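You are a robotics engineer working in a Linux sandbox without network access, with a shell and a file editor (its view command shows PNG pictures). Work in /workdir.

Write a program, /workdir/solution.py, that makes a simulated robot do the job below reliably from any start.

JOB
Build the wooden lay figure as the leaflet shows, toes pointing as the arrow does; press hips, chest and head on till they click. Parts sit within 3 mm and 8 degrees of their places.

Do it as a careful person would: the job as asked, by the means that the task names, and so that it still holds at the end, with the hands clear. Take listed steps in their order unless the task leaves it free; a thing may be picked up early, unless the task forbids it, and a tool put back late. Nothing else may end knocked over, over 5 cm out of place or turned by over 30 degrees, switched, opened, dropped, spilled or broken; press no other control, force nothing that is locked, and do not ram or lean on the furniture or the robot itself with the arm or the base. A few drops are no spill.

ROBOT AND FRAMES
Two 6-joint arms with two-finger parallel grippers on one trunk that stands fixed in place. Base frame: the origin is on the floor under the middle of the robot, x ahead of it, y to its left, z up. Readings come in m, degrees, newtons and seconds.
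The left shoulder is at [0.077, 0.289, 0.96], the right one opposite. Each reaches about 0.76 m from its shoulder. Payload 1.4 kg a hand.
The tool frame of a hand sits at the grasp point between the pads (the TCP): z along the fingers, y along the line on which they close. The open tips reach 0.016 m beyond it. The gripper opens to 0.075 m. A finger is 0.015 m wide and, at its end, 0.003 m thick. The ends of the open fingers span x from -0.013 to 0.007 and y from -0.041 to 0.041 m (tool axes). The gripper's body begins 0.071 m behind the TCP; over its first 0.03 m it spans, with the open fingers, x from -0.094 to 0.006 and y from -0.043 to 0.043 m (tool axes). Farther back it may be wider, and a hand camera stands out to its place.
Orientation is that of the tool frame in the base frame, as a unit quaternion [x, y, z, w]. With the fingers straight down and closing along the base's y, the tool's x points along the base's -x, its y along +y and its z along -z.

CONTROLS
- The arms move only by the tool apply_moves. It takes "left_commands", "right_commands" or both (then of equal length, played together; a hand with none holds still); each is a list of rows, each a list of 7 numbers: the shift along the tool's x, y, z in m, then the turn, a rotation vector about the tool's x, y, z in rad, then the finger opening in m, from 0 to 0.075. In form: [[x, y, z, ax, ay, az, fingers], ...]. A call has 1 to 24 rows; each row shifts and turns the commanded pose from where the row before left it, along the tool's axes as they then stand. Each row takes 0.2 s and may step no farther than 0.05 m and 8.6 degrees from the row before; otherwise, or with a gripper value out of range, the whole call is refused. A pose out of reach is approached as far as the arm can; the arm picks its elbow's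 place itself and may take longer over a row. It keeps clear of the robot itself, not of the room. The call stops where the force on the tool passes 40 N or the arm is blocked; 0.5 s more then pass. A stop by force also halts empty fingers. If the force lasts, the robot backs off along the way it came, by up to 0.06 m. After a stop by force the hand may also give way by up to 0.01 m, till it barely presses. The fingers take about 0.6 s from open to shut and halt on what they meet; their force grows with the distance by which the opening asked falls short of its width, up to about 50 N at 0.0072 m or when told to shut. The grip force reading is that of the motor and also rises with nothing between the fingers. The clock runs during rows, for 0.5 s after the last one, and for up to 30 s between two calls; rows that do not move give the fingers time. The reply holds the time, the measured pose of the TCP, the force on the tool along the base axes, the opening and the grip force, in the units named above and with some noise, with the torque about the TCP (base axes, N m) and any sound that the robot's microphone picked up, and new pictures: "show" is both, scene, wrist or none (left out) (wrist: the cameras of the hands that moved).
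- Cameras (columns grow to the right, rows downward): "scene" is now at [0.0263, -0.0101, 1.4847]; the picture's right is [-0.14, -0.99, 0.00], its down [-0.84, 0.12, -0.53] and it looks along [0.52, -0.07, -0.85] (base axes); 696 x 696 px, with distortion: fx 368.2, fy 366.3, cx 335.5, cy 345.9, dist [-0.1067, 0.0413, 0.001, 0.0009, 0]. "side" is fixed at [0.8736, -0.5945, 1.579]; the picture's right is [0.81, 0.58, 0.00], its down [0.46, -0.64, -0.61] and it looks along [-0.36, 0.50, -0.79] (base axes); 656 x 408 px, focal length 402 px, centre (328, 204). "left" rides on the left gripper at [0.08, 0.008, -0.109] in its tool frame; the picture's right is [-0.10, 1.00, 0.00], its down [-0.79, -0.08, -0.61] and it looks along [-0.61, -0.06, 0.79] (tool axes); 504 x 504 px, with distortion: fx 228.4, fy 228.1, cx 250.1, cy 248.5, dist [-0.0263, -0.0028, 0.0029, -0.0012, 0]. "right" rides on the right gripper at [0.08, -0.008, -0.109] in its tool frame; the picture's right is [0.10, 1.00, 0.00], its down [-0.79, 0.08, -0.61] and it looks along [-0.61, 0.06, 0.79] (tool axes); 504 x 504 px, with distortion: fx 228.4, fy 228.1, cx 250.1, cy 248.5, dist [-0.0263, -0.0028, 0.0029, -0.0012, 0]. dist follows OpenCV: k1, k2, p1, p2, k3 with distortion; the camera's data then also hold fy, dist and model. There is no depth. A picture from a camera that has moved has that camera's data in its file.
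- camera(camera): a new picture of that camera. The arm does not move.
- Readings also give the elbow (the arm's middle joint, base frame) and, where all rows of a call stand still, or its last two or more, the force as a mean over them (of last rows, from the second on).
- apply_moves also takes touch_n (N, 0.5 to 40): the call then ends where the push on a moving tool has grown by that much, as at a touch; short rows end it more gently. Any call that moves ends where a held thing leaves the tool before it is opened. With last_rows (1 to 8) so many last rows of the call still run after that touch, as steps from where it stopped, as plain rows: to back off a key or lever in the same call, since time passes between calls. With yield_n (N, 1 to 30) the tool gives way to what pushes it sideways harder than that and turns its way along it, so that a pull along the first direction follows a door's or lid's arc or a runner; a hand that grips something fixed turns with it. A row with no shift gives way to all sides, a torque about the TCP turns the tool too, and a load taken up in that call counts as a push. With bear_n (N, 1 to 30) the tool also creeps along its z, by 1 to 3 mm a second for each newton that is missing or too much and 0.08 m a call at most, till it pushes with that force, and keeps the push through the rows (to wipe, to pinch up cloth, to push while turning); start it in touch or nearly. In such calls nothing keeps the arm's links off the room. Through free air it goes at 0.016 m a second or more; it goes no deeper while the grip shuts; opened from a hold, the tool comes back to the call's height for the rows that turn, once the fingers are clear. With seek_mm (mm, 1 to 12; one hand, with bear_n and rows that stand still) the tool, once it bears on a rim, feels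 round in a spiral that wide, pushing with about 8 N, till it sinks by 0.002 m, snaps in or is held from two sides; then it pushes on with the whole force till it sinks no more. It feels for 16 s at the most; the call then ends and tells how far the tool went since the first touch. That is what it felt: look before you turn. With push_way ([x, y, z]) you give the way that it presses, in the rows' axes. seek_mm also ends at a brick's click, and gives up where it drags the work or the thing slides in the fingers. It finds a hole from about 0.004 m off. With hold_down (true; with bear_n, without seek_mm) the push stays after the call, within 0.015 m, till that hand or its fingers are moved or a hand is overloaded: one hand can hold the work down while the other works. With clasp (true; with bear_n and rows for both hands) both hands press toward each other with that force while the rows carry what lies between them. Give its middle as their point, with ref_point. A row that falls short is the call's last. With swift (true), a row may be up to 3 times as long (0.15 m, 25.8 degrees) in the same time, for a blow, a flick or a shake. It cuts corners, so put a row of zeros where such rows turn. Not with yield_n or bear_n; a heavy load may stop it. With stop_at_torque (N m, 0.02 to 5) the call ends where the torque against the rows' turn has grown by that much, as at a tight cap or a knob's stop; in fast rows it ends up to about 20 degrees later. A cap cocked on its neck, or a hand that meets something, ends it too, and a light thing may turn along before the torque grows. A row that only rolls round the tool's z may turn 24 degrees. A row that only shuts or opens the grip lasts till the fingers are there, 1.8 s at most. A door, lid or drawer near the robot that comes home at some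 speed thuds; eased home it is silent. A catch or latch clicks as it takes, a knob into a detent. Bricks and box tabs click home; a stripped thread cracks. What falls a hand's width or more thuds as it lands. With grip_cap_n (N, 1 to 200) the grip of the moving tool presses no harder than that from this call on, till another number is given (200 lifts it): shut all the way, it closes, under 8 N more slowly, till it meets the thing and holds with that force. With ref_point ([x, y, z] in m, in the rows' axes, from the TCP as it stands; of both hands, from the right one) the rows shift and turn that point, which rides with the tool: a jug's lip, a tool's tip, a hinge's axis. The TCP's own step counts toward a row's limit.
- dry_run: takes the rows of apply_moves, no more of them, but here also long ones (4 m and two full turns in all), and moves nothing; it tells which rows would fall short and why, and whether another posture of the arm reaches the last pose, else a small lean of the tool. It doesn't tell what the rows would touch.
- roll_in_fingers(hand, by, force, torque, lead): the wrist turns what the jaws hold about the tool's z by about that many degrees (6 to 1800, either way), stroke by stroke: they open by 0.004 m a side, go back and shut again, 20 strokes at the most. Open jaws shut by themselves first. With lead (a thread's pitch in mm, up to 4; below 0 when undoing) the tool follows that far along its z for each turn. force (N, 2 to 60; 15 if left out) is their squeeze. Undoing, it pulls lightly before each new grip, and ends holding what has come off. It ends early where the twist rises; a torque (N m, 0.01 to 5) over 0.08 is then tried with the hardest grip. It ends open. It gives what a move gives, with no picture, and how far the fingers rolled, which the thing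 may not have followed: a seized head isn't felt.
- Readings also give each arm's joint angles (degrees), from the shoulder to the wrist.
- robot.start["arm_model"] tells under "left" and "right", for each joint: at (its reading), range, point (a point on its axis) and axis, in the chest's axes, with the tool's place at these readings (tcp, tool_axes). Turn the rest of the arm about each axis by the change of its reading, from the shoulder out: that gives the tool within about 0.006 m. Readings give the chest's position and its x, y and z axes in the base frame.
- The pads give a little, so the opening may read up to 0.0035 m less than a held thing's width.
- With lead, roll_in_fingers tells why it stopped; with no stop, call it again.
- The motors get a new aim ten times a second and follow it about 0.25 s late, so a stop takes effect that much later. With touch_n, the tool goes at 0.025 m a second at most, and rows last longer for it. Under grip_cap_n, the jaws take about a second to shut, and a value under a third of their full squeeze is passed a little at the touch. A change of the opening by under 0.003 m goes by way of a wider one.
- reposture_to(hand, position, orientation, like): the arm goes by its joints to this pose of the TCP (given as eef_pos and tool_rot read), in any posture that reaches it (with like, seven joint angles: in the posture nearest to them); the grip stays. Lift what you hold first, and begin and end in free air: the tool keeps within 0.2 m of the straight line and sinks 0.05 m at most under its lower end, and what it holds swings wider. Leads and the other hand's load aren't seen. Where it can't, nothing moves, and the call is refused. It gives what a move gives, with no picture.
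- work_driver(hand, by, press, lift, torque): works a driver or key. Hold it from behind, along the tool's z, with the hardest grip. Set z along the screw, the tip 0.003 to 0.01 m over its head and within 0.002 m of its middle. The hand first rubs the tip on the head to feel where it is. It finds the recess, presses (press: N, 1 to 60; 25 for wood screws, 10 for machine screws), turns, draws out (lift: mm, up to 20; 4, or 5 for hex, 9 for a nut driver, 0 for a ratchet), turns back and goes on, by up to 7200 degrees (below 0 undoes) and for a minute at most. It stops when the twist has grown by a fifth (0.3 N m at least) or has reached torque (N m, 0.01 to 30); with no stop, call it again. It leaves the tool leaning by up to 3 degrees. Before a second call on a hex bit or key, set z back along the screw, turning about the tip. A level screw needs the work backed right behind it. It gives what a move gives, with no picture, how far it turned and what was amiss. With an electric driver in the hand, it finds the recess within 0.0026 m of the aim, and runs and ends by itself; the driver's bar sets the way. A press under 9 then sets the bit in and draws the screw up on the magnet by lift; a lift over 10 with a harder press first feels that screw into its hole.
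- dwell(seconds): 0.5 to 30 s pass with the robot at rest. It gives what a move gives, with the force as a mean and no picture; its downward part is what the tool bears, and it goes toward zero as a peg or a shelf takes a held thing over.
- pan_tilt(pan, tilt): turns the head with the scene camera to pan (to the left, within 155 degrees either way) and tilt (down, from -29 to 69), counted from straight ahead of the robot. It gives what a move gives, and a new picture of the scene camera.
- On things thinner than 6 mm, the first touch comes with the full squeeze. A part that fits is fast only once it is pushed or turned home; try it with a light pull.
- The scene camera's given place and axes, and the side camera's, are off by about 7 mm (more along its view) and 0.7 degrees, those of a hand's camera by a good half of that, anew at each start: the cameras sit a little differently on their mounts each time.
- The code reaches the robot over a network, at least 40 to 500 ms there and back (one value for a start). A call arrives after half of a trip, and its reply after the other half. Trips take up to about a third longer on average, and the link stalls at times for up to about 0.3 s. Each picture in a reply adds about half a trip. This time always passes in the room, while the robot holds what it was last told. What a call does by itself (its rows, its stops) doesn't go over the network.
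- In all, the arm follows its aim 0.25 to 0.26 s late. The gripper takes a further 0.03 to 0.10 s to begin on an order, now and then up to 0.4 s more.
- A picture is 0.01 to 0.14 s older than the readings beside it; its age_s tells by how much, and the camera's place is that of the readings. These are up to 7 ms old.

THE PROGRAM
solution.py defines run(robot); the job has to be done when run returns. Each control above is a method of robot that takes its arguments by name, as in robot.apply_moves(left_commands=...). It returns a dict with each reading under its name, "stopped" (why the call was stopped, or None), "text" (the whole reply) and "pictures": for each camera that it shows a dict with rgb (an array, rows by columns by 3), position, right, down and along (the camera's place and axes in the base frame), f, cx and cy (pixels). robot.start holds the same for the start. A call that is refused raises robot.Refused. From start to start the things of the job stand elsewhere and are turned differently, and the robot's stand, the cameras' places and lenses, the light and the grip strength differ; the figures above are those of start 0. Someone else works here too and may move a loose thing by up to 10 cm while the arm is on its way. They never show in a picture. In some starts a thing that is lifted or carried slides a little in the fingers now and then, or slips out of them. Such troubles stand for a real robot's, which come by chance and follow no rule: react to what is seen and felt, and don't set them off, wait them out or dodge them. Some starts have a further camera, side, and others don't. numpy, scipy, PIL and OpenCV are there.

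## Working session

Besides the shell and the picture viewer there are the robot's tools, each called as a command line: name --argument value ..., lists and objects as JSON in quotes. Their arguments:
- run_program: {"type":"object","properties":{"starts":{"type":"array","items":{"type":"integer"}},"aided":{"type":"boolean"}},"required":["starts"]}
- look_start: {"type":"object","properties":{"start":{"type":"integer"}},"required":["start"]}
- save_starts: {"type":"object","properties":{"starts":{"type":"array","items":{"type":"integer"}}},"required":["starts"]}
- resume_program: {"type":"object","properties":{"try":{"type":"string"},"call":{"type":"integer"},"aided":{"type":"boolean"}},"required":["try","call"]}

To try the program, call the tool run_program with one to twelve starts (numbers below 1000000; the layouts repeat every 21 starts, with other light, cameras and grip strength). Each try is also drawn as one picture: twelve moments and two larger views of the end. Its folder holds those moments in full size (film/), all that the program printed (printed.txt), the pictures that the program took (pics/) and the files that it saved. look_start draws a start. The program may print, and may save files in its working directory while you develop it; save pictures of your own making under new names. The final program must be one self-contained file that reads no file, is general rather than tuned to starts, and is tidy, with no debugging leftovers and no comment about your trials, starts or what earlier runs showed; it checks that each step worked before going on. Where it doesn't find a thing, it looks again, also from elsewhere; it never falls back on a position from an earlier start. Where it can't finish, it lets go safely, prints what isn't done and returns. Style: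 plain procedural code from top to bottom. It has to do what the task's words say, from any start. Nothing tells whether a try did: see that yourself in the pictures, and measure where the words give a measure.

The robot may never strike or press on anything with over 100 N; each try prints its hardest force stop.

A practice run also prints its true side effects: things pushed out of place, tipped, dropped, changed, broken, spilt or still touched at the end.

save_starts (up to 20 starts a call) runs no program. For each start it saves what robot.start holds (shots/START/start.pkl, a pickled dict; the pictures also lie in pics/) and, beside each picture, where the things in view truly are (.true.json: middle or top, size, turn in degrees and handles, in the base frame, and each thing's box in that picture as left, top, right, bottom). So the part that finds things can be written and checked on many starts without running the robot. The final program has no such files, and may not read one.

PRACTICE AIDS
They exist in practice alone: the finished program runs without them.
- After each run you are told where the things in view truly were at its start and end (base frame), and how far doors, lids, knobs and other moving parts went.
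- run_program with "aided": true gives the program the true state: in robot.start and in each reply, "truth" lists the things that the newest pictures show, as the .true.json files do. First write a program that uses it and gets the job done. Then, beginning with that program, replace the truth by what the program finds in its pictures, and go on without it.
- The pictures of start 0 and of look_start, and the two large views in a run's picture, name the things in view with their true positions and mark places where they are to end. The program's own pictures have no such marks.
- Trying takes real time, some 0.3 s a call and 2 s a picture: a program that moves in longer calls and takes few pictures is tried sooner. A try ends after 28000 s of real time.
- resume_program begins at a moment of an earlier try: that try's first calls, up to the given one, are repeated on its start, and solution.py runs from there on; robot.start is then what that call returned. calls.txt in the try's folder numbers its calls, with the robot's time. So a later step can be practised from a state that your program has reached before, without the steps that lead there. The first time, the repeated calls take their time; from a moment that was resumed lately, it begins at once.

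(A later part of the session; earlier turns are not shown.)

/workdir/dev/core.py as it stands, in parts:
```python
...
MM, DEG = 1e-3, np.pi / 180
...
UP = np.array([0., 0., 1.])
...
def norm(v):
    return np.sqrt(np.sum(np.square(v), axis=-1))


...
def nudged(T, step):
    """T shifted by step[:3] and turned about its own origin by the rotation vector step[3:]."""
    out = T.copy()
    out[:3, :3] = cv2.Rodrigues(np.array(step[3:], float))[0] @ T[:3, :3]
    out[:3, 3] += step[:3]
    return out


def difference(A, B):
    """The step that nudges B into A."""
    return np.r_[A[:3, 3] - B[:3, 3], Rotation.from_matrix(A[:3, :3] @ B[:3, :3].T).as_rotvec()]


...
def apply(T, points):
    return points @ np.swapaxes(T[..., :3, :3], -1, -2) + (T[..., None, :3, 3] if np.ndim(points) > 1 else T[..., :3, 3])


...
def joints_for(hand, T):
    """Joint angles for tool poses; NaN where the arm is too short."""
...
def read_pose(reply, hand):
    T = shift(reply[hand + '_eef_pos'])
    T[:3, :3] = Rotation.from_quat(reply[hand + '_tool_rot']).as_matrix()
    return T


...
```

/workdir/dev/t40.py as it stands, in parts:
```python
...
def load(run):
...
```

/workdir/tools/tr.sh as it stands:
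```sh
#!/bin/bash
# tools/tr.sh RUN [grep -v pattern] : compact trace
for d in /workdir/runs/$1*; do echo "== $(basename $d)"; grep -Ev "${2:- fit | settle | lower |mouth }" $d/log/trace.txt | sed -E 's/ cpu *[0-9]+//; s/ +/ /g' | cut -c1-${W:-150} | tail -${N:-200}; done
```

```bash
cd /workdir; N=400 W=170 tools/tr.sh 023_start0 " fit | settle |^ " | cut -d']' -f2-
```

```text
== 023_start0
 A [ 0.09 0.01 0.27 -0.32 0.51 0.34 -0.9 0.19 1.04 0.5 0.3 1.5 0.09 0.03 0.22 -0.29 0.51 0.34]
 A [ 0.05 -0.13 0.16 -0.34 0.4 0.32 -0.7 0.28 -0.82 1.3 -0.2 0.8 0.05 -0.13 0.16 -0.34 0.4 0.32]
 A [ 0.11 -0.38 0.36 -0.45 0.35 0.38 0.1 -0.13 -1.78 1.4 0.1 1.5 0.11 -0.38 0.36 -0.45 0.35 0.38]
 A [ 0.06 -0.36 0.29 -0.4 0.32 0.34 0. 0.16 -1.94 0.7 -0.8 1.6 0.06 -0.35 0.25 -0.37 0.32 0.34]
 A [ 0.11 -0.24 0.23 -0.46 0.35 0.37 -0.5 -0.35 -1.5 2.4 0.6 1.8 0.11 -0.24 0.23 -0.46 0.35 0.37]
 A [ 0.04 0.01 -0.12 -0.36 0.31 0.33 -1.5 -0.26 -1.56 1.6 0. 0.8 0.01 0.03 -0.17 -0.33 0.28 0.3 ]
 A [ 0.02 0. -0.26 -0.06 0.28 0.33 -0.8 0.13 -1.82 0.9 -0.1 1. 0.01 0.02 -0.26 -0.08 0.27 0.33]
 A [ 0.03 0.03 -0.19 -0.15 0.24 0.24 -1. -0.08 -1.38 4.7 1.8 2.9 0.04 -0.11 -0.01 -0.34 0.31 0.33]
 A [ 0. 0.07 -0.36 -0.04 0.27 0.32 -1.1 0.11 -1.84 3.2 1.5 1.9 0.03 -0.09 -0.1 -0.28 0.3 0.32]
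 A [ 0.09 -0.11 -0. -0.2 0.33 0.38 -0.4 -0.2 -1.4 0.9 0.7 -0.2 0.09 -0.1 -0.04 -0.18 0.33 0.38]
 A [ 0.06 0.02 -0.18 -0.14 0.42 0.32 -1. 0.09 -1.36 1. -0.3 1. 0.06 0.02 -0.18 -0.14 0.42 0.32]
 A [-0.06 0.07 -0.46 0.05 0.28 0.11 -1.3 0.78 -2.32 1.2 -0.4 1.1 -0.07 0.02 -0.34 -0.01 0.28 0.11]
 B [-0.23 0.58 -0.63 0.3 -0.22 -0.05 -1.9 0.69 1.24 0.2 0. 0.3 ]
 B [-0.23 0.27 -0.78 0.23 -0.22 0.02 -1.5 0.78 -2.32 -4.1 -1.5 -3.8 ]
 B [-0.1 -0. -0.19 -0.14 0.05 0.19 -1. 0.47 -1.58 1.7 -0.4 0.8 ]
 B [-0.13 0.04 -0.31 0.06 0.11 0.14 -0.8 1.06 -1.54 0.9 -0.3 1. ]
 B [-0.15 0.23 -0.79 0.24 0.16 0.21 -1.6 1.05 -2.7 1.3 -0.1 1.7 ]
 B [-0.2 0.09 -0.36 0.05 0.1 0.19 -1.3 1.44 -1.46 0.9 -0.4 1.5 ]
 B [-0.33 0.04 -0.61 0.24 0.03 0.09 -1.3 2.43 -3.02 1.5 0.3 0.8 ]
 B [-0.4 0.05 -0.82 0.31 -0.05 -0.1 -1.7 2.82 -4.18 1.6 0.2 1.3 ]
 B [-0.47 -0.01 -0.52 0.21 -0.11 -0.12 -1.5 3.31 -2.94 0.4 0.7 0.6 ]
 B [-0.39 -0.03 -0.69 0.25 -0.03 -0.09 -1.5 2.8 -4.1 -0.5 -0.8 0.5 ]
 B [-0.35 -0.05 -0.53 0.14 0.09 -0.11 -1.6 2.89 -3.56 0.5 0.2 0.4 ]
 B [-0.45 0.03 -0.59 0.35 -0.11 -0.09 -1.3 3.18 -2.82 0.3 -1.1 0.2 ]
 C [-0.67 0.34 -0.63 0.29 -0.5 -0.39 -2.3 3.72 -0.68 0.8 0.1 0.5 ]
 C [-0.52 0.33 -0.92 0.2 -0.41 -0.19 -2.7 2.44 -2.76 1.3 0.3 0.9 ]
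 C [-0.64 0.42 -0.91 0.17 -0.19 -0.13 -3.6 3.76 -2.14 0.6 0.5 0.9 ]
 C [-0.66 0.44 -0.72 -0.04 -0.2 -0.14 -4.1 3.68 -1.32 1.4 0.6 1.3 ]
 C [-0.77 0.58 -0.83 -0.07 -0.32 -0.33 -5. 4.1 -1. 0.8 0.3 0.7 ]
 C [-0.64 0.64 -0.55 -0.39 -0.13 -0.28 -5.6 3.32 0.52 0.1 0.3 -0.4 ]
 C [-0.68 0.65 -0.38 -0.57 -0.15 -0.31 -6. 3.44 1.24 1.1 -0.2 1.1 ]
 C [-0.79 0.69 -0.32 -0.7 -0.29 -0.25 -6.6 3.66 1.66 0.7 0.8 0.1 ]
 D [-0.99 0.92 -0.45 -0.6 -0.81 -0.59 -7.2 3.89 2.84 0. -0.3 -0.6 ]
 D [-0.81 0.81 -0.05 -0.77 -0.56 -0.39 -6.6 3.18 4.08 0.6 -0.3 0.6 ]
 D [-0.8 1.03 -0.68 -0.55 -0.41 -0.45 -7.5 3.27 2.32 1.1 0.3 1.2 ]
 D [-0.84 0.88 -0.15 -0.83 -0.46 -0.47 -7.3 3.56 3.86 0.2 0.5 1. ]
 D [-1. 0.74 -0.05 -0.79 -0.56 -0.58 -7. 4.75 3.5 1.3 0. 0.4 ]
 D [-0.85 0.9 -0.35 -0.65 -0.42 -0.37 -7.1 3.74 3.14 0.5 0.4 0.5 ]
 D [-1. 0.83 -0.16 -0.91 -0.64 -0.82 -7.8 4.43 3.28 1.3 0.1 0.4 ]
 D [-0.85 0.71 -0.02 -1.03 -0.51 -0.72 -7.3 3.62 2.92 1.5 -0.3 0.3 ]
 D [-0.87 0.94 -0.53 -0.65 -0.55 -0.73 -7.5 3.61 2.36 4.3 2.7 2.4 ]
 D [-0.75 0.83 0.01 -0.94 -0.43 -0.5 -6.9 2.9 4.3 1.1 0.9 1. ]
 D [-0.87 0.98 -0.45 -0.65 -0.47 -0.48 -7.4 3.59 3.24 0.9 0.4 1.3 ]
 D [-0.81 1.06 -0.84 -0.27 -0.35 -0.84 -7.1 3.88 2.18 1. -0.1 1.5 ]
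 E [-0.79 1.04 -0.62 -0.54 -0.71 -0.55 -7.1 2.49 2.84 1.1 0. 1.2 ]
 E [-0.86 0.69 0.24 -1.02 -0.7 -0.75 -6.8 3.38 4.38 0.6 1.3 1.4 ]
 E [-0.81 0.84 -0.31 -0.63 -0.63 -0.61 -6.6 3.17 3.02 1.4 1.1 1.2 ]
 E [-0.87 1.22 -1.35 0.05 -0.6 -0.8 -7.1 3.66 0.96 -1.8 -1.1 -1.2 ]
 E [-0.81 0.92 -0.77 -0.23 -0.37 -0.59 -6.4 3.95 1.7 3.2 1.2 3.5 ]
 E [-0.94 1.03 -0.59 -0.54 -0.57 -0.64 -7.6 4.04 2.94 -2.7 -0.7 -3. ]
 E [-0.93 0.8 -0.23 -0.81 -0.63 -0.87 -7.3 4.03 2.88 5.4 1.8 4.1 ]
 E [-0.78 1.02 -0.59 -0.52 -0.54 -0.74 -7.1 3.02 2.92 1.5 1. 2.5 ]
 E [-0.8 0.87 -0.69 -0.44 -0.6 -0.64 -6.6 3.11 1.26 -4.4 -1.5 -4.7 ]
 E [-0.84 0.96 -0.36 -0.76 -0.84 -0.82 -7.2 2.6 3.3 5.2 1.9 3. ]
 E [-0.81 1.11 -0.5 -0.46 -0.51 -0.51 -7. 3.19 4.34 0.1 -0.2 1.3 ]
 E [-0.81 0.86 -0.22 -0.89 -0.69 -0.85 -7.2 2.78 3.18 0.9 0.7 2. ]
 F [-0.78 0.78 0.12 -1.14 -0.6 -0.35 -7.4 2.49 4.04 -1.9 -0.3 -1.2 ]
 F [-0.73 0.92 -0.89 -0.31 -0.62 -0.43 -6.3 2.48 0.78 -1.9 -1.3 -2.2 ]
 F [-0.84 0.87 -0.62 -0.57 -0.6 -0.92 -7.1 3.57 1.42 1.7 0.4 0.9 ]
 F [-0.85 0.98 -0.76 -0.56 -0.66 -0.78 -7.5 3.16 1.36 -2.1 -0.8 -2.2 ]
 F [-0.94 0.77 -0.67 -0.56 -0.52 -0.69 -7.2 4.45 0.4 0.7 0.1 -0.4 ]
 F [-0.92 0.97 -0.62 -0.43 -0.64 -0.84 -7.1 4.04 2.54 -1.5 -1. -0.8 ]
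 F [-0.77 0.89 -0.72 -0.36 -0.32 -0.57 -6.6 3.63 1.48 2.8 0.8 3.1 ]
 F [-0.8 0.82 -0.23 -0.65 -0.45 -0.8 -6.6 3.72 3.32 0.9 0.4 1.4 ]
 F [-0.87 0.82 -0.43 -0.74 -0.52 -0.73 -7.3 3.71 1.86 -2.8 -2.8 -3.3 ]
 F [-0.77 0.93 -0.84 -0.44 -0.45 -0.67 -7.1 3.1 0.8 1.3 0.1 0.6 ]
 F [-0.78 0.73 0.04 -1.04 -0.16 -0.53 -7.3 3.89 3.44 -1.1 0.2 -1.1 ]
 F [-0.84 0.81 -0.43 -0.46 -0.43 -0.72 -6.4 4.08 2.48 1. 0.6 1.3 ]
 G [-0.67 0.9 -0.41 -0.72 -0.41 -0.58 -7. 2.44 2.64 1. 0.2 1.7 ]
 G [-0.77 0.64 -0.13 -0.94 -0.29 -0.61 -7. 3.68 1.88 1.6 0.4 0.9 ]
 G [-0.7 0.81 -0.4 -0.85 -0.2 -0.46 -7.4 3.02 1.72 0.3 0. 0.6 ]
 G [-0.64 0.77 -0.02 -1.16 -0.05 -0.46 -7.6 2.86 3.06 0.7 0.1 1. ]
 G [-0.63 0.75 -0.27 -0.92 -0.14 -0.41 -7. 2.6 1.9 1.6 1.3 1.1 ]
 G [-0.62 0.82 -0.21 -1.05 -0.13 -0.41 -7.4 2.34 2.54 1.3 0.6 0.7 ]
 G [-0.58 0.83 -0.24 -1.05 -0.24 -0.44 -7.2 1.68 2.48 1.3 0. 0.1 ]
 G [-0.44 0.8 0.31 -1.44 -0.02 -0.27 -6.9 1.12 4.92 -0.2 -1.1 0. ]
 G [-0.36 0.89 0.05 -1.27 0.03 -0.22 -6.8 0.56 4.36 1.1 0.3 1. ]
 G [-0.4 1.03 -0. -1.36 0.01 -0.25 -7.4 0.5 4.9 1.8 0. 0.9 ]
 end; real 123 MB 141
```

```bash
cd /workdir; head -c 1500 runs/023_start0/calls.txt | head -5; python - <<'EOF'
import sys,pickle,glob; sys.path.insert(0,'/workdir/dev')
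from core import *
np.set_printoptions(precision=2,suppress=True,linewidth=200)
L=[pickle.load(open(f,'rb')) for f in sorted(glob.glob('/workdir/runs/023_start0/log/*.pkl'))]
print(L[30][2]['text'][:1500]); print(L[30][1]['right_commands'][:2])
for dp,dr in (9,9),(4,9),(4,4),(4,3),(5,3),(5,4):
    T=read_pose(L[0][2],'right'); out=[]
    for name,kw,e in L[1:]:
        for r in kw['right_commands']: T=T@nudged(np.eye(4),np.r_[np.round(r[:3],dp),np.round(r[3:6],dr)])
        out.append((joints_for('right',T)-joints_for('right',read_pose(e,'right')))/DEG)
    out=np.array(out); print(dp,dr,out.std(0),[out[a:a+10].mean(0) for a in (5,40,85)])
EOF
```

```text
1 3.7 s apply_moves
2 4.7 s apply_moves
3 5.5 s apply_moves
4 6.6 s apply_moves
5 7.4 s apply_moves
time: 36.5
left_eef_pos: [0.3137, 0.1121, 0.9616]
left_tool_rot: [0.002, 1.0, -0.003, -0.001]
left_contact_force: [-0.7, 0.5, -0.9]
left_ft_torque: [0.03, 0.02, 0.03]
left_opening: 0.0749
left_finger_force: 0.0
left_joint angles: [32.1, 17.6, 0.0, 88.4, 73.9, 89.6, 31.9]
left_elbow: [0.1425, 0.2468, 1.2113]
right_eef_pos: [0.4992, -0.138, 1.1167]
right_tool_rot: [-0.163, 0.91, 0.067, 0.375]
right_contact_force: [0.9, -0.3, 1.0]
right_ft_torque: [-0.01, 0.05, 0.01]
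right_opening: 0.0749
right_finger_force: 0.2
right_joint angles: [20.3, 18.0, 0.0, 60.7, 56.5, 90.0, -0.1]
right_elbow: [0.156, -0.2641, 1.2099]
right joints allow a turn about the tool's z of: [120.0, -120.0]
chest position: [0.0001, 0.0002, 0.9599]
chest axes: [[1.0, 0.0, 0.0], [0.0, 1.0, 0.0], [0.0, 0.0, 1.0]]
head pan, tilt: [-7.9, 58.2]
[[0.00019072009837506343, 0.0001656208244135149, 0.0002759703772083344, -1.9126202185389787e-17, 4.853140493432264e-16, -1.1140172466174816e-17, 0.075], [0.00019072009837461934, 0.0001656208244135149, 0.00027597037720811235, 1.3019714023067684e-17, 1.5027461392961005e-16, 4.249143720819016e-17, 0.075]]
9 9 [0.39 0.51 0.41 0.45 0.4  0.43] [array([ 0.06, -0.19,  0.09, -0.34,  0.32,  0.35]), array([-0.76,  0.71, -0.61, -0.3 , -0.38, -0.33]), array([-0.69,  0.88, -0.33, -0.83, -0.27, -0.53])]
4 9 [0.1  0.23 0.31 0.24 0.22 0.22] [array([ 0.11, -0.29,  0.24, -0.39,  0.35,  0.38]), array([ 0.08, -0.03,  0.04, -0.2 ,  0.22,  0.27]), array([ 0.17, -0.09,  0.13, -0.3 ,  0.33,  0.08])]
4 4 [0.1  0.23 0.31 0.24 0.22 0.22] [array([ 0.12, -0.29,  0.25, -0.4 ,  0.36,  0.38]), array([ 0.08, -0.04,  0.05, -0.2 ,  0.22,  0.26]), array([ 0.17, -0.11,  0.16, -0.32,  0.34,  0.08])]
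4 3 [0.11 0.24 0.31 0.25 0.22 0.28] [array([ 0.07, -0.28,  0.18, -0.38,  0.3 ,  0.41]), array([ 0.04, -0.02, -0.03, -0.18,  0.17,  0.29]), array([ 0.16, -0.01, -0.07, -0.16,  0.48,  0.48])]
5 3 [0.33 0.61 0.47 0.43 0.34 0.42] [array([ 0.02, -0.17,  0.01, -0.32,  0.26,  0.37]), array([-0.72,  0.88, -0.84, -0.28, -0.37, -0.24]), array([-0.6 ,  1.16, -0.71, -0.69, -0.06, -0.06])]
5 4 [0.34 0.58 0.44 0.47 0.38 0.41] [array([ 0.06, -0.19,  0.09, -0.34,  0.32,  0.34]), array([-0.67,  0.87, -0.76, -0.3 , -0.32, -0.28]), array([-0.59,  1.06, -0.49, -0.86, -0.2 , -0.47])]
```

```bash
cd /workdir; python - <<'EOF'
import sys,pickle,glob; sys.path.insert(0,'/workdir/dev')
from core import *
np.set_printoptions(precision=2,suppress=True,linewidth=200)
way=np.array([0,.47,-.88]); B=np.array([[1,0,0],np.cross(way,[1,0,0]),way])
for run in '023_start0','023_start4':
    L=[pickle.load(open(f,'rb')) for f in sorted(glob.glob(f'/workdir/runs/{run}/log/*.pkl'))]
    T=read_pose(L[0][2],'right'); out=[]
    for name,kw,e in L[1:]:
        for r in kw['right_commands']: T=T@nudged(np.eye(4),np.round(r[:6],4))
        M=read_pose(e,'right')
        out.append(np.r_[B@(apply(M,UP*.007)-apply(T,UP*.007))*1e3,(joints_for('right',T)-joints_for('right',M))/DEG])
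    out=np.array(out); i=0
    for nm,n in ('A',24),('B',12),('C',8),('D',12),('E',12),('F',12),('G',10):
        o=out[i+1:i+1+n]; i+=n+1
        print(run,nm,'mean',o[1:].mean(0),'std',o[1:].std(0))
        if nm in 'BC': print(o[:,:].T)
EOF
```

```text
023_start0 A mean [-0.2   0.84  1.15  0.12 -0.23  0.2  -0.34  0.39  0.36] std [0.42 0.41 0.51 0.04 0.13 0.16 0.12 0.05 0.06]
023_start0 B mean [-0.27  0.96  0.69  0.13 -0.16  0.16 -0.32  0.3   0.32] std [0.25 0.34 0.71 0.07 0.08 0.2  0.12 0.14 0.09]
[[-0.83 -0.46  0.04  0.26 -0.53 -0.21 -0.2  -0.6  -0.37 -0.36 -0.45 -0.11]
 [-0.74  1.05  1.13  0.74  1.46  0.69  0.72  1.1   0.24  1.41  1.22  0.78]
 [-1.69  1.21  0.13  0.07  0.79 -0.42  1.12  2.03  0.86  1.35  0.62 -0.22]
 [-0.06 -0.02  0.16  0.17  0.18  0.18  0.09  0.06  0.03  0.15  0.22  0.17]
 [ 0.3  -0.01 -0.28 -0.23 -0.02 -0.15 -0.19 -0.16 -0.21 -0.21 -0.22 -0.12]
 [-0.09 -0.2   0.43  0.34 -0.11  0.35  0.12 -0.06  0.26  0.11  0.28  0.24]
 [ 0.04 -0.07 -0.49 -0.33 -0.19 -0.42 -0.26 -0.23 -0.36 -0.36 -0.5  -0.33]
 [-0.09 -0.07  0.23  0.32  0.4   0.37  0.33  0.28  0.25  0.35  0.5   0.33]
 [ 0.06  0.17  0.37  0.34  0.45  0.45  0.38  0.22  0.23  0.28  0.29  0.34]]
023_start0 C mean [-0.19  1.07  0.98  0.14 -0.15  0.05 -0.23  0.34  0.33] std [0.16 0.42 0.39 0.06 0.05 0.11 0.07 0.12 0.06]
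[[-0.39 -0.14 -0.36 -0.18 -0.39 -0.31 -0.02  0.06]
 [-0.37  2.09  0.93  0.93  0.74  1.03  0.91  0.85]
 [-1.26  0.6   1.3   1.15  1.67  0.58  0.61  0.95]
 [-0.    0.18  0.1   0.12  0.04  0.2   0.2   0.13]
 [-0.06 -0.13 -0.11 -0.16 -0.1  -0.11 -0.19 -0.23]
 [ 0.42  0.03 -0.05  0.05 -0.13  0.08  0.19  0.2 ]
 [-0.36 -0.3  -0.17 -0.22 -0.09 -0.26 -0.29 -0.28]
 [-0.02  0.09  0.33  0.35  0.25  0.48  0.48  0.37]
 [ 0.07  0.3   0.38  0.4   0.23  0.31  0.31  0.4 ]]
023_start0 D mean [-0.55 -0.07 -0.33  0.03 -0.08  0.28 -0.34  0.14  0.04] std [0.34 0.47 0.68 0.07 0.09 0.25 0.19 0.08 0.16]
023_start0 E mean [-0.03  0.09 -0.16  0.03 -0.15  0.3  -0.29  0.   -0.11] std [0.33 0.54 0.98 0.05 0.14 0.37 0.28 0.11 0.11]
023_start0 F mean [-0.22  1.01  0.56  0.13 -0.08  0.03 -0.2   0.19 -0.03] std [0.41 0.63 0.97 0.07 0.07 0.25 0.2  0.17 0.14]
023_start0 G mean [-0.32  0.84  0.62  0.18 -0.23  0.31 -0.47  0.42  0.13] std [0.29 0.3  0.73 0.04 0.05 0.18 0.12 0.07 0.05]
023_start4 A mean [ 0.28  2.05  0.65  0.2  -0.18  0.08 -0.24  0.12  0.29] std [0.74 0.75 0.56 0.09 0.21 0.25 0.13 0.08 0.08]
023_start4 B mean [ 0.44  1.88  0.85  0.16 -0.27  0.18 -0.29  0.07  0.28] std [0.2  0.3  0.53 0.05 0.08 0.21 0.15 0.03 0.04]
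[[-0.12  0.48  0.68  0.1   0.41  0.83  0.55  0.16  0.48  0.29  0.51  0.32]
 [ 0.88  1.97  2.42  1.97  2.08  1.74  1.81  1.75  1.7   1.42  2.36  1.5 ]
 [-1.6   0.29  0.93  1.14  0.93  0.52  0.45  2.03  0.67  0.79  1.5   0.11]
 [ 0.08  0.2   0.24  0.14  0.18  0.19  0.19  0.06  0.16  0.1   0.19  0.16]
 [-0.2  -0.18 -0.26 -0.17 -0.24 -0.42 -0.34 -0.17 -0.32 -0.31 -0.21 -0.32]
 [ 0.65  0.11  0.1  -0.02  0.12  0.48  0.38 -0.17  0.32  0.31 -0.08  0.46]
 [-0.62 -0.21 -0.23 -0.2  -0.26 -0.45 -0.43 -0.04 -0.39 -0.39 -0.1  -0.52]
 [-0.25  0.04  0.13  0.06  0.09  0.1   0.1   0.01  0.08  0.04  0.1   0.08]
 [-0.02  0.22  0.34  0.27  0.3   0.31  0.3   0.21  0.28  0.24  0.3   0.28]]
023_start4 C mean [ 0.47  1.78  1.2   0.12 -0.3   0.18 -0.28  0.02  0.22] std [0.18 0.29 0.36 0.03 0.08 0.18 0.12 0.07 0.06]
[[ 0.26  0.51  0.49  0.57  0.55  0.14  0.72  0.31]
 [ 0.57  2.03  1.53  1.73  1.58  1.41  1.9   2.29]
 [-0.72  0.76  0.77  1.19  1.59  1.3   1.01  1.78]
 [ 0.04  0.12  0.12  0.13  0.1   0.06  0.18  0.15]
 [-0.05 -0.29 -0.34 -0.31 -0.43 -0.24 -0.33 -0.15]
 [ 0.17  0.23  0.34  0.19  0.34  0.11  0.23 -0.22]
 [-0.13 -0.33 -0.38 -0.27 -0.4  -0.26 -0.29 -0.02]
 [-0.18 -0.14  0.01  0.06  0.05  0.01  0.09  0.08]
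 [-0.06  0.1   0.15  0.26  0.23  0.21  0.29  0.27]]
023_start4 D mean [ 0.38  0.97 -0.5   0.14 -0.1   0.19 -0.18  0.03  0.11] std [0.53 0.71 0.93 0.07 0.13 0.27 0.2  0.11 0.12]
023_start4 E mean [ 0.19  1.03 -0.18  0.12  0.   -0.04 -0.02  0.    0.03] std [0.56 0.86 0.76 0.1  0.18 0.29 0.25 0.12 0.1 ]
023_start4 F mean [ 0.36  1.52  0.61  0.17 -0.17  0.07 -0.17  0.13  0.11] std [0.32 0.32 0.8  0.07 0.11 0.23 0.18 0.09 0.1 ]
023_start4 G mean [ 0.53  1.73  0.5   0.31 -0.27  0.26 -0.34  0.46  0.29] std [0.35 0.63 0.64 0.06 0.09 0.13 0.12 0.07 0.05]
```

```bash
cd /workdir; python - <<'EOF'
import sys,pickle,glob; sys.path.insert(0,'/workdir/dev')
from core import *
np.set_printoptions(precision=1,suppress=True,linewidth=200)
def show(run,a,b):
    L={n:pickle.load(open(f'/workdir/runs/{run}/log/{n:04d}.pkl','rb')) for n in range(a-1,b+1)}
    T=read_pose(L[a-1][2],'right')
    for n in range(a,b+1):
        name,kw,e=L[n]
        if 'right_commands' not in kw: continue
        for r in kw['right_commands']: T=T@nudged(np.eye(4),np.round(r[:6],4))
        M=read_pose(e,'right'); d=difference(T,M)
        if norm(d[:3])>.015: print(run,n,len(kw['right_commands']),'off mm',round(norm(d[:3])*1e3,1),'deg',round(norm(d[3:])/DEG,1),(joints_for('right',T)-joints_for('right',M))/DEG,'laststep',round(norm(np.array(r[:3]))*1e3,1),e['right_contact_force'],e['stopped'])
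show('022_start0',436,444); show('022_start0',579,589); show('022_start0',603,609); show('018_start0',385,399); show('021_start0',409,423)
EOF
```

```text
022_start0 437 3 off mm 16.5 deg 3.1 [-0.1  0.7  0.9  1.5 -0.2 -0.2] laststep 5.1 [-6.4, -3.4, -1.5] None
022_start0 438 3 off mm 27.0 deg 5.0 [-0.   1.3  1.2  2.5 -0.1 -0.1] laststep 3.8 [0.1, 0.5, 3.3] None
022_start0 439 3 off mm 37.6 deg 6.9 [-0.1  1.5  2.1  3.3 -0.  -0.2] laststep 3.7 [-6.3, -3.9, 1.4] None
022_start0 440 3 off mm 49.6 deg 9.7 [-0.   2.4  1.8  5.5 -0.1 -0.2] laststep 3.9 [1.4, 0.7, 7.1] None
022_start0 441 3 off mm 59.9 deg 11.7 [-0.1  2.9  2.4  6.5 -0.2 -0.3] laststep 3.8 [5.0, 2.9, 9.5] None
022_start0 442 3 off mm 70.0 deg 13.9 [-0.1  3.6  2.3  8.  -0.2 -0.3] laststep 3.9 [-1.5, -0.6, 6.8] None
022_start0 443 3 off mm 78.1 deg 15.3 [-0.1  4.   3.   8.3 -0.2 -0.1] laststep 4.1 [2.0, 0.6, 9.5] None
022_start0 580 3 off mm 16.4 deg 3.1 [ 0.2  0.9  0.5  1.6 -0.6  0. ] laststep 5.1 [0.2, 0.5, 2.7] None
022_start0 581 3 off mm 27.1 deg 5.1 [ 0.1  1.6  0.7  2.6 -0.9 -0.3] laststep 3.8 [1.5, 2.0, 3.9] None
022_start0 582 3 off mm 37.9 deg 7.1 [-0.1  2.2  1.   3.8 -1.2 -0.1] laststep 3.8 [-1.3, -1.1, 4.4] None
022_start0 583 3 off mm 50.0 deg 9.4 [ 0.1  2.7  1.6  4.9 -1.6 -0. ] laststep 3.9 [-2.3, -0.5, 4.5] None
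022_start0 584 3 off mm 60.5 deg 11.5 [-0.   3.3  1.8  6.1 -2.1 -0.2] laststep 3.7 [-2.9, -2.0, 6.3] None
022_start0 585 3 off mm 71.5 deg 13.7 [ 0.2  3.8  2.4  7.1 -2.5 -0.3] laststep 3.9 [-3.6, -3.2, 7.2] None
022_start0 586 3 off mm 82.8 deg 16.0 [ 0.2  4.5  2.4  8.7 -2.9 -0.2] laststep 3.9 [1.2, 0.0, 12.0] None
022_start0 587 3 off mm 93.1 deg 17.8 [ 0.2  4.9  3.2  9.3 -3.2 -0.1] laststep 3.8 [1.7, 0.8, 11.8] None
022_start0 588 3 off mm 103.9 deg 19.9 [ 0.2  5.3  4.  10.1 -3.8 -0.3] laststep 3.8 [-0.7, -0.8, 12.9] None
022_start0 604 3 off mm 19.4 deg 3.5 [ 0.   0.9  0.6  1.9 -0.1  0.1] laststep 6.1 [-5.7, -2.8, -0.1] None
022_start0 605 3 off mm 32.8 deg 6.0 [-0.1  1.3  1.2  3.5 -0.2  0. ] laststep 4.5 [1.4, -0.2, 4.8] None
022_start0 606 3 off mm 46.3 deg 8.7 [ 0.1  1.9  1.5  5.3 -0.3 -0. ] laststep 4.5 [5.6, 2.8, 7.7] None
022_start0 607 3 off mm 58.6 deg 11.2 [-0.1  2.5  1.7  7.  -0.4  0. ] laststep 4.5 [-3.8, -2.1, 3.8] None
022_start0 608 3 off mm 73.2 deg 13.7 [-0.   3.1  2.4  8.3 -0.4 -0.1] laststep 4.8 [1.5, 0.9, 7.7] None
022_start0 609 3 off mm 90.1 deg 17.4 [ 0.1  3.5  2.8 11.  -0.4 -0.2] laststep 4.3 [-0.4, 0.0, -0.2] stopped in row 3 (right hand): the arm was blocked (hand on something outside); the commanded pose is now the measured one
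018_start0 387 7 off mm 15.8 deg 2.9 [-0.   0.8  0.4  1.6  0.1  0. ] laststep 0.2 [0.3, 0.9, 4.8] None
018_start0 388 7 off mm 15.7 deg 2.9 [-0.   0.9  0.4  1.6  0.1  0. ] laststep 0.2 [-1.3, -1.4, 3.7] None
018_start0 389 1 off mm 15.7 deg 2.9 [-0.   0.9  0.4  1.6  0.1  0. ] laststep 0.0 [-0.7, -2.2, 3.2] None
018_start0 390 7 off mm 31.2 deg 5.9 [ 0.   1.9  0.5  3.5  0.1 -0. ] laststep 0.2 [1.1, 0.6, 7.1] None
018_start0 391 7 off mm 31.0 deg 5.9 [-0.   1.9  0.4  3.6  0.  -0.2] laststep 0.2 [-0.6, -1.1, 6.2] None
018_start0 392 1 off mm 31.0 deg 5.9 [-0.   1.9  0.4  3.6  0.  -0.2] laststep 0.0 [-0.3, -0.6, 6.2] None
018_start0 393 7 off mm 53.2 deg 10.2 [-0.   3.1  1.2  5.9 -0.1 -0.2] laststep 0.2 [-0.7, -1.8, 8.1] None
018_start0 394 7 off mm 52.7 deg 10.1 [-0.1  3.   1.2  5.8 -0.1 -0.3] laststep 0.2 [-0.3, -1.1, 7.9] None
018_start0 395 1 off mm 52.7 deg 10.1 [-0.1  3.   1.2  5.8 -0.1 -0.3] laststep 0.0 [-0.6, -0.9, 8.2] None
018_start0 396 7 off mm 74.1 deg 14.4 [-0.1  4.2  1.7  8.4 -0.4 -0.2] laststep 0.2 [0.9, 0.1, 13.0] None
018_start0 397 7 off mm 73.0 deg 14.3 [-0.1  4.3  1.4  8.5 -0.5 -0.2] laststep 0.2 [-1.3, 0.2, 10.6] None
018_start0 398 1 off mm 73.0 deg 14.3 [-0.1  4.3  1.4  8.5 -0.5 -0.2] laststep 0.0 [-0.7, -1.2, 10.9] None
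018_start0 399 7 off mm 104.8 deg 20.9 [-0.   5.6  2.5 12.9 -0.9 -0.4] laststep 0.2 [0.3, -0.4, -1.2] stopped in row 7 (right hand): the arm was blocked; the commanded pose is now the measured one
021_start0 412 5 off mm 16.3 deg 3.2 [ 0.1  1.   0.2  2.1  0.1 -0.1] laststep 0.2 [4.8, 2.6, 4.4] None
021_start0 413 1 off mm 16.0 deg 3.2 [-0.   0.9  0.2  2.1  0.  -0.1] laststep 0.0 [-0.5, 0.0, 1.8] None
021_start0 414 5 off mm 24.0 deg 4.7 [-0.1  1.3  0.6  2.8 -0.1  0. ] laststep 0.2 [0.8, 0.3, 5.5] None
021_start0 415 1 off mm 24.0 deg 4.7 [-0.1  1.3  0.6  2.8 -0.1  0. ] laststep 0.0 [1.2, 0.8, 5.0] None
021_start0 416 5 off mm 32.5 deg 6.1 [-0.   1.6  1.1  3.4 -0.2  0.1] laststep 0.2 [0.9, 0.7, 6.3] None
021_start0 417 1 off mm 32.5 deg 6.1 [-0.   1.6  1.1  3.4 -0.2  0.1] laststep 0.0 [0.8, -1.1, 5.1] None
021_start0 418 5 off mm 43.4 deg 8.2 [ 0.1  2.1  1.6  4.5 -0.   0.2] laststep 0.2 [0.7, 1.3, 7.7] None
021_start0 419 1 off mm 43.4 deg 8.2 [ 0.1  2.1  1.6  4.5 -0.   0.2] laststep 0.0 [0.8, -0.1, 7.0] None
021_start0 420 5 off mm 54.6 deg 10.4 [ 0.   2.6  2.1  5.7 -0.1  0.1] laststep 0.2 [0.4, 1.0, 8.3] None
021_start0 421 1 off mm 54.6 deg 10.4 [ 0.   2.6  2.1  5.7 -0.1  0.1] laststep 0.0 [1.7, 0.1, 8.5] None
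021_start0 422 5 off mm 66.2 deg 13.0 [ 0.   3.5  1.9  7.6 -0.2  0.1] laststep 0.2 [0.4, -0.1, 9.3] None
021_start0 423 1 off mm 66.2 deg 13.0 [ 0.   3.5  1.9  7.6 -0.2  0.1] laststep 0.0 [1.1, -0.3, 8.6] None
```

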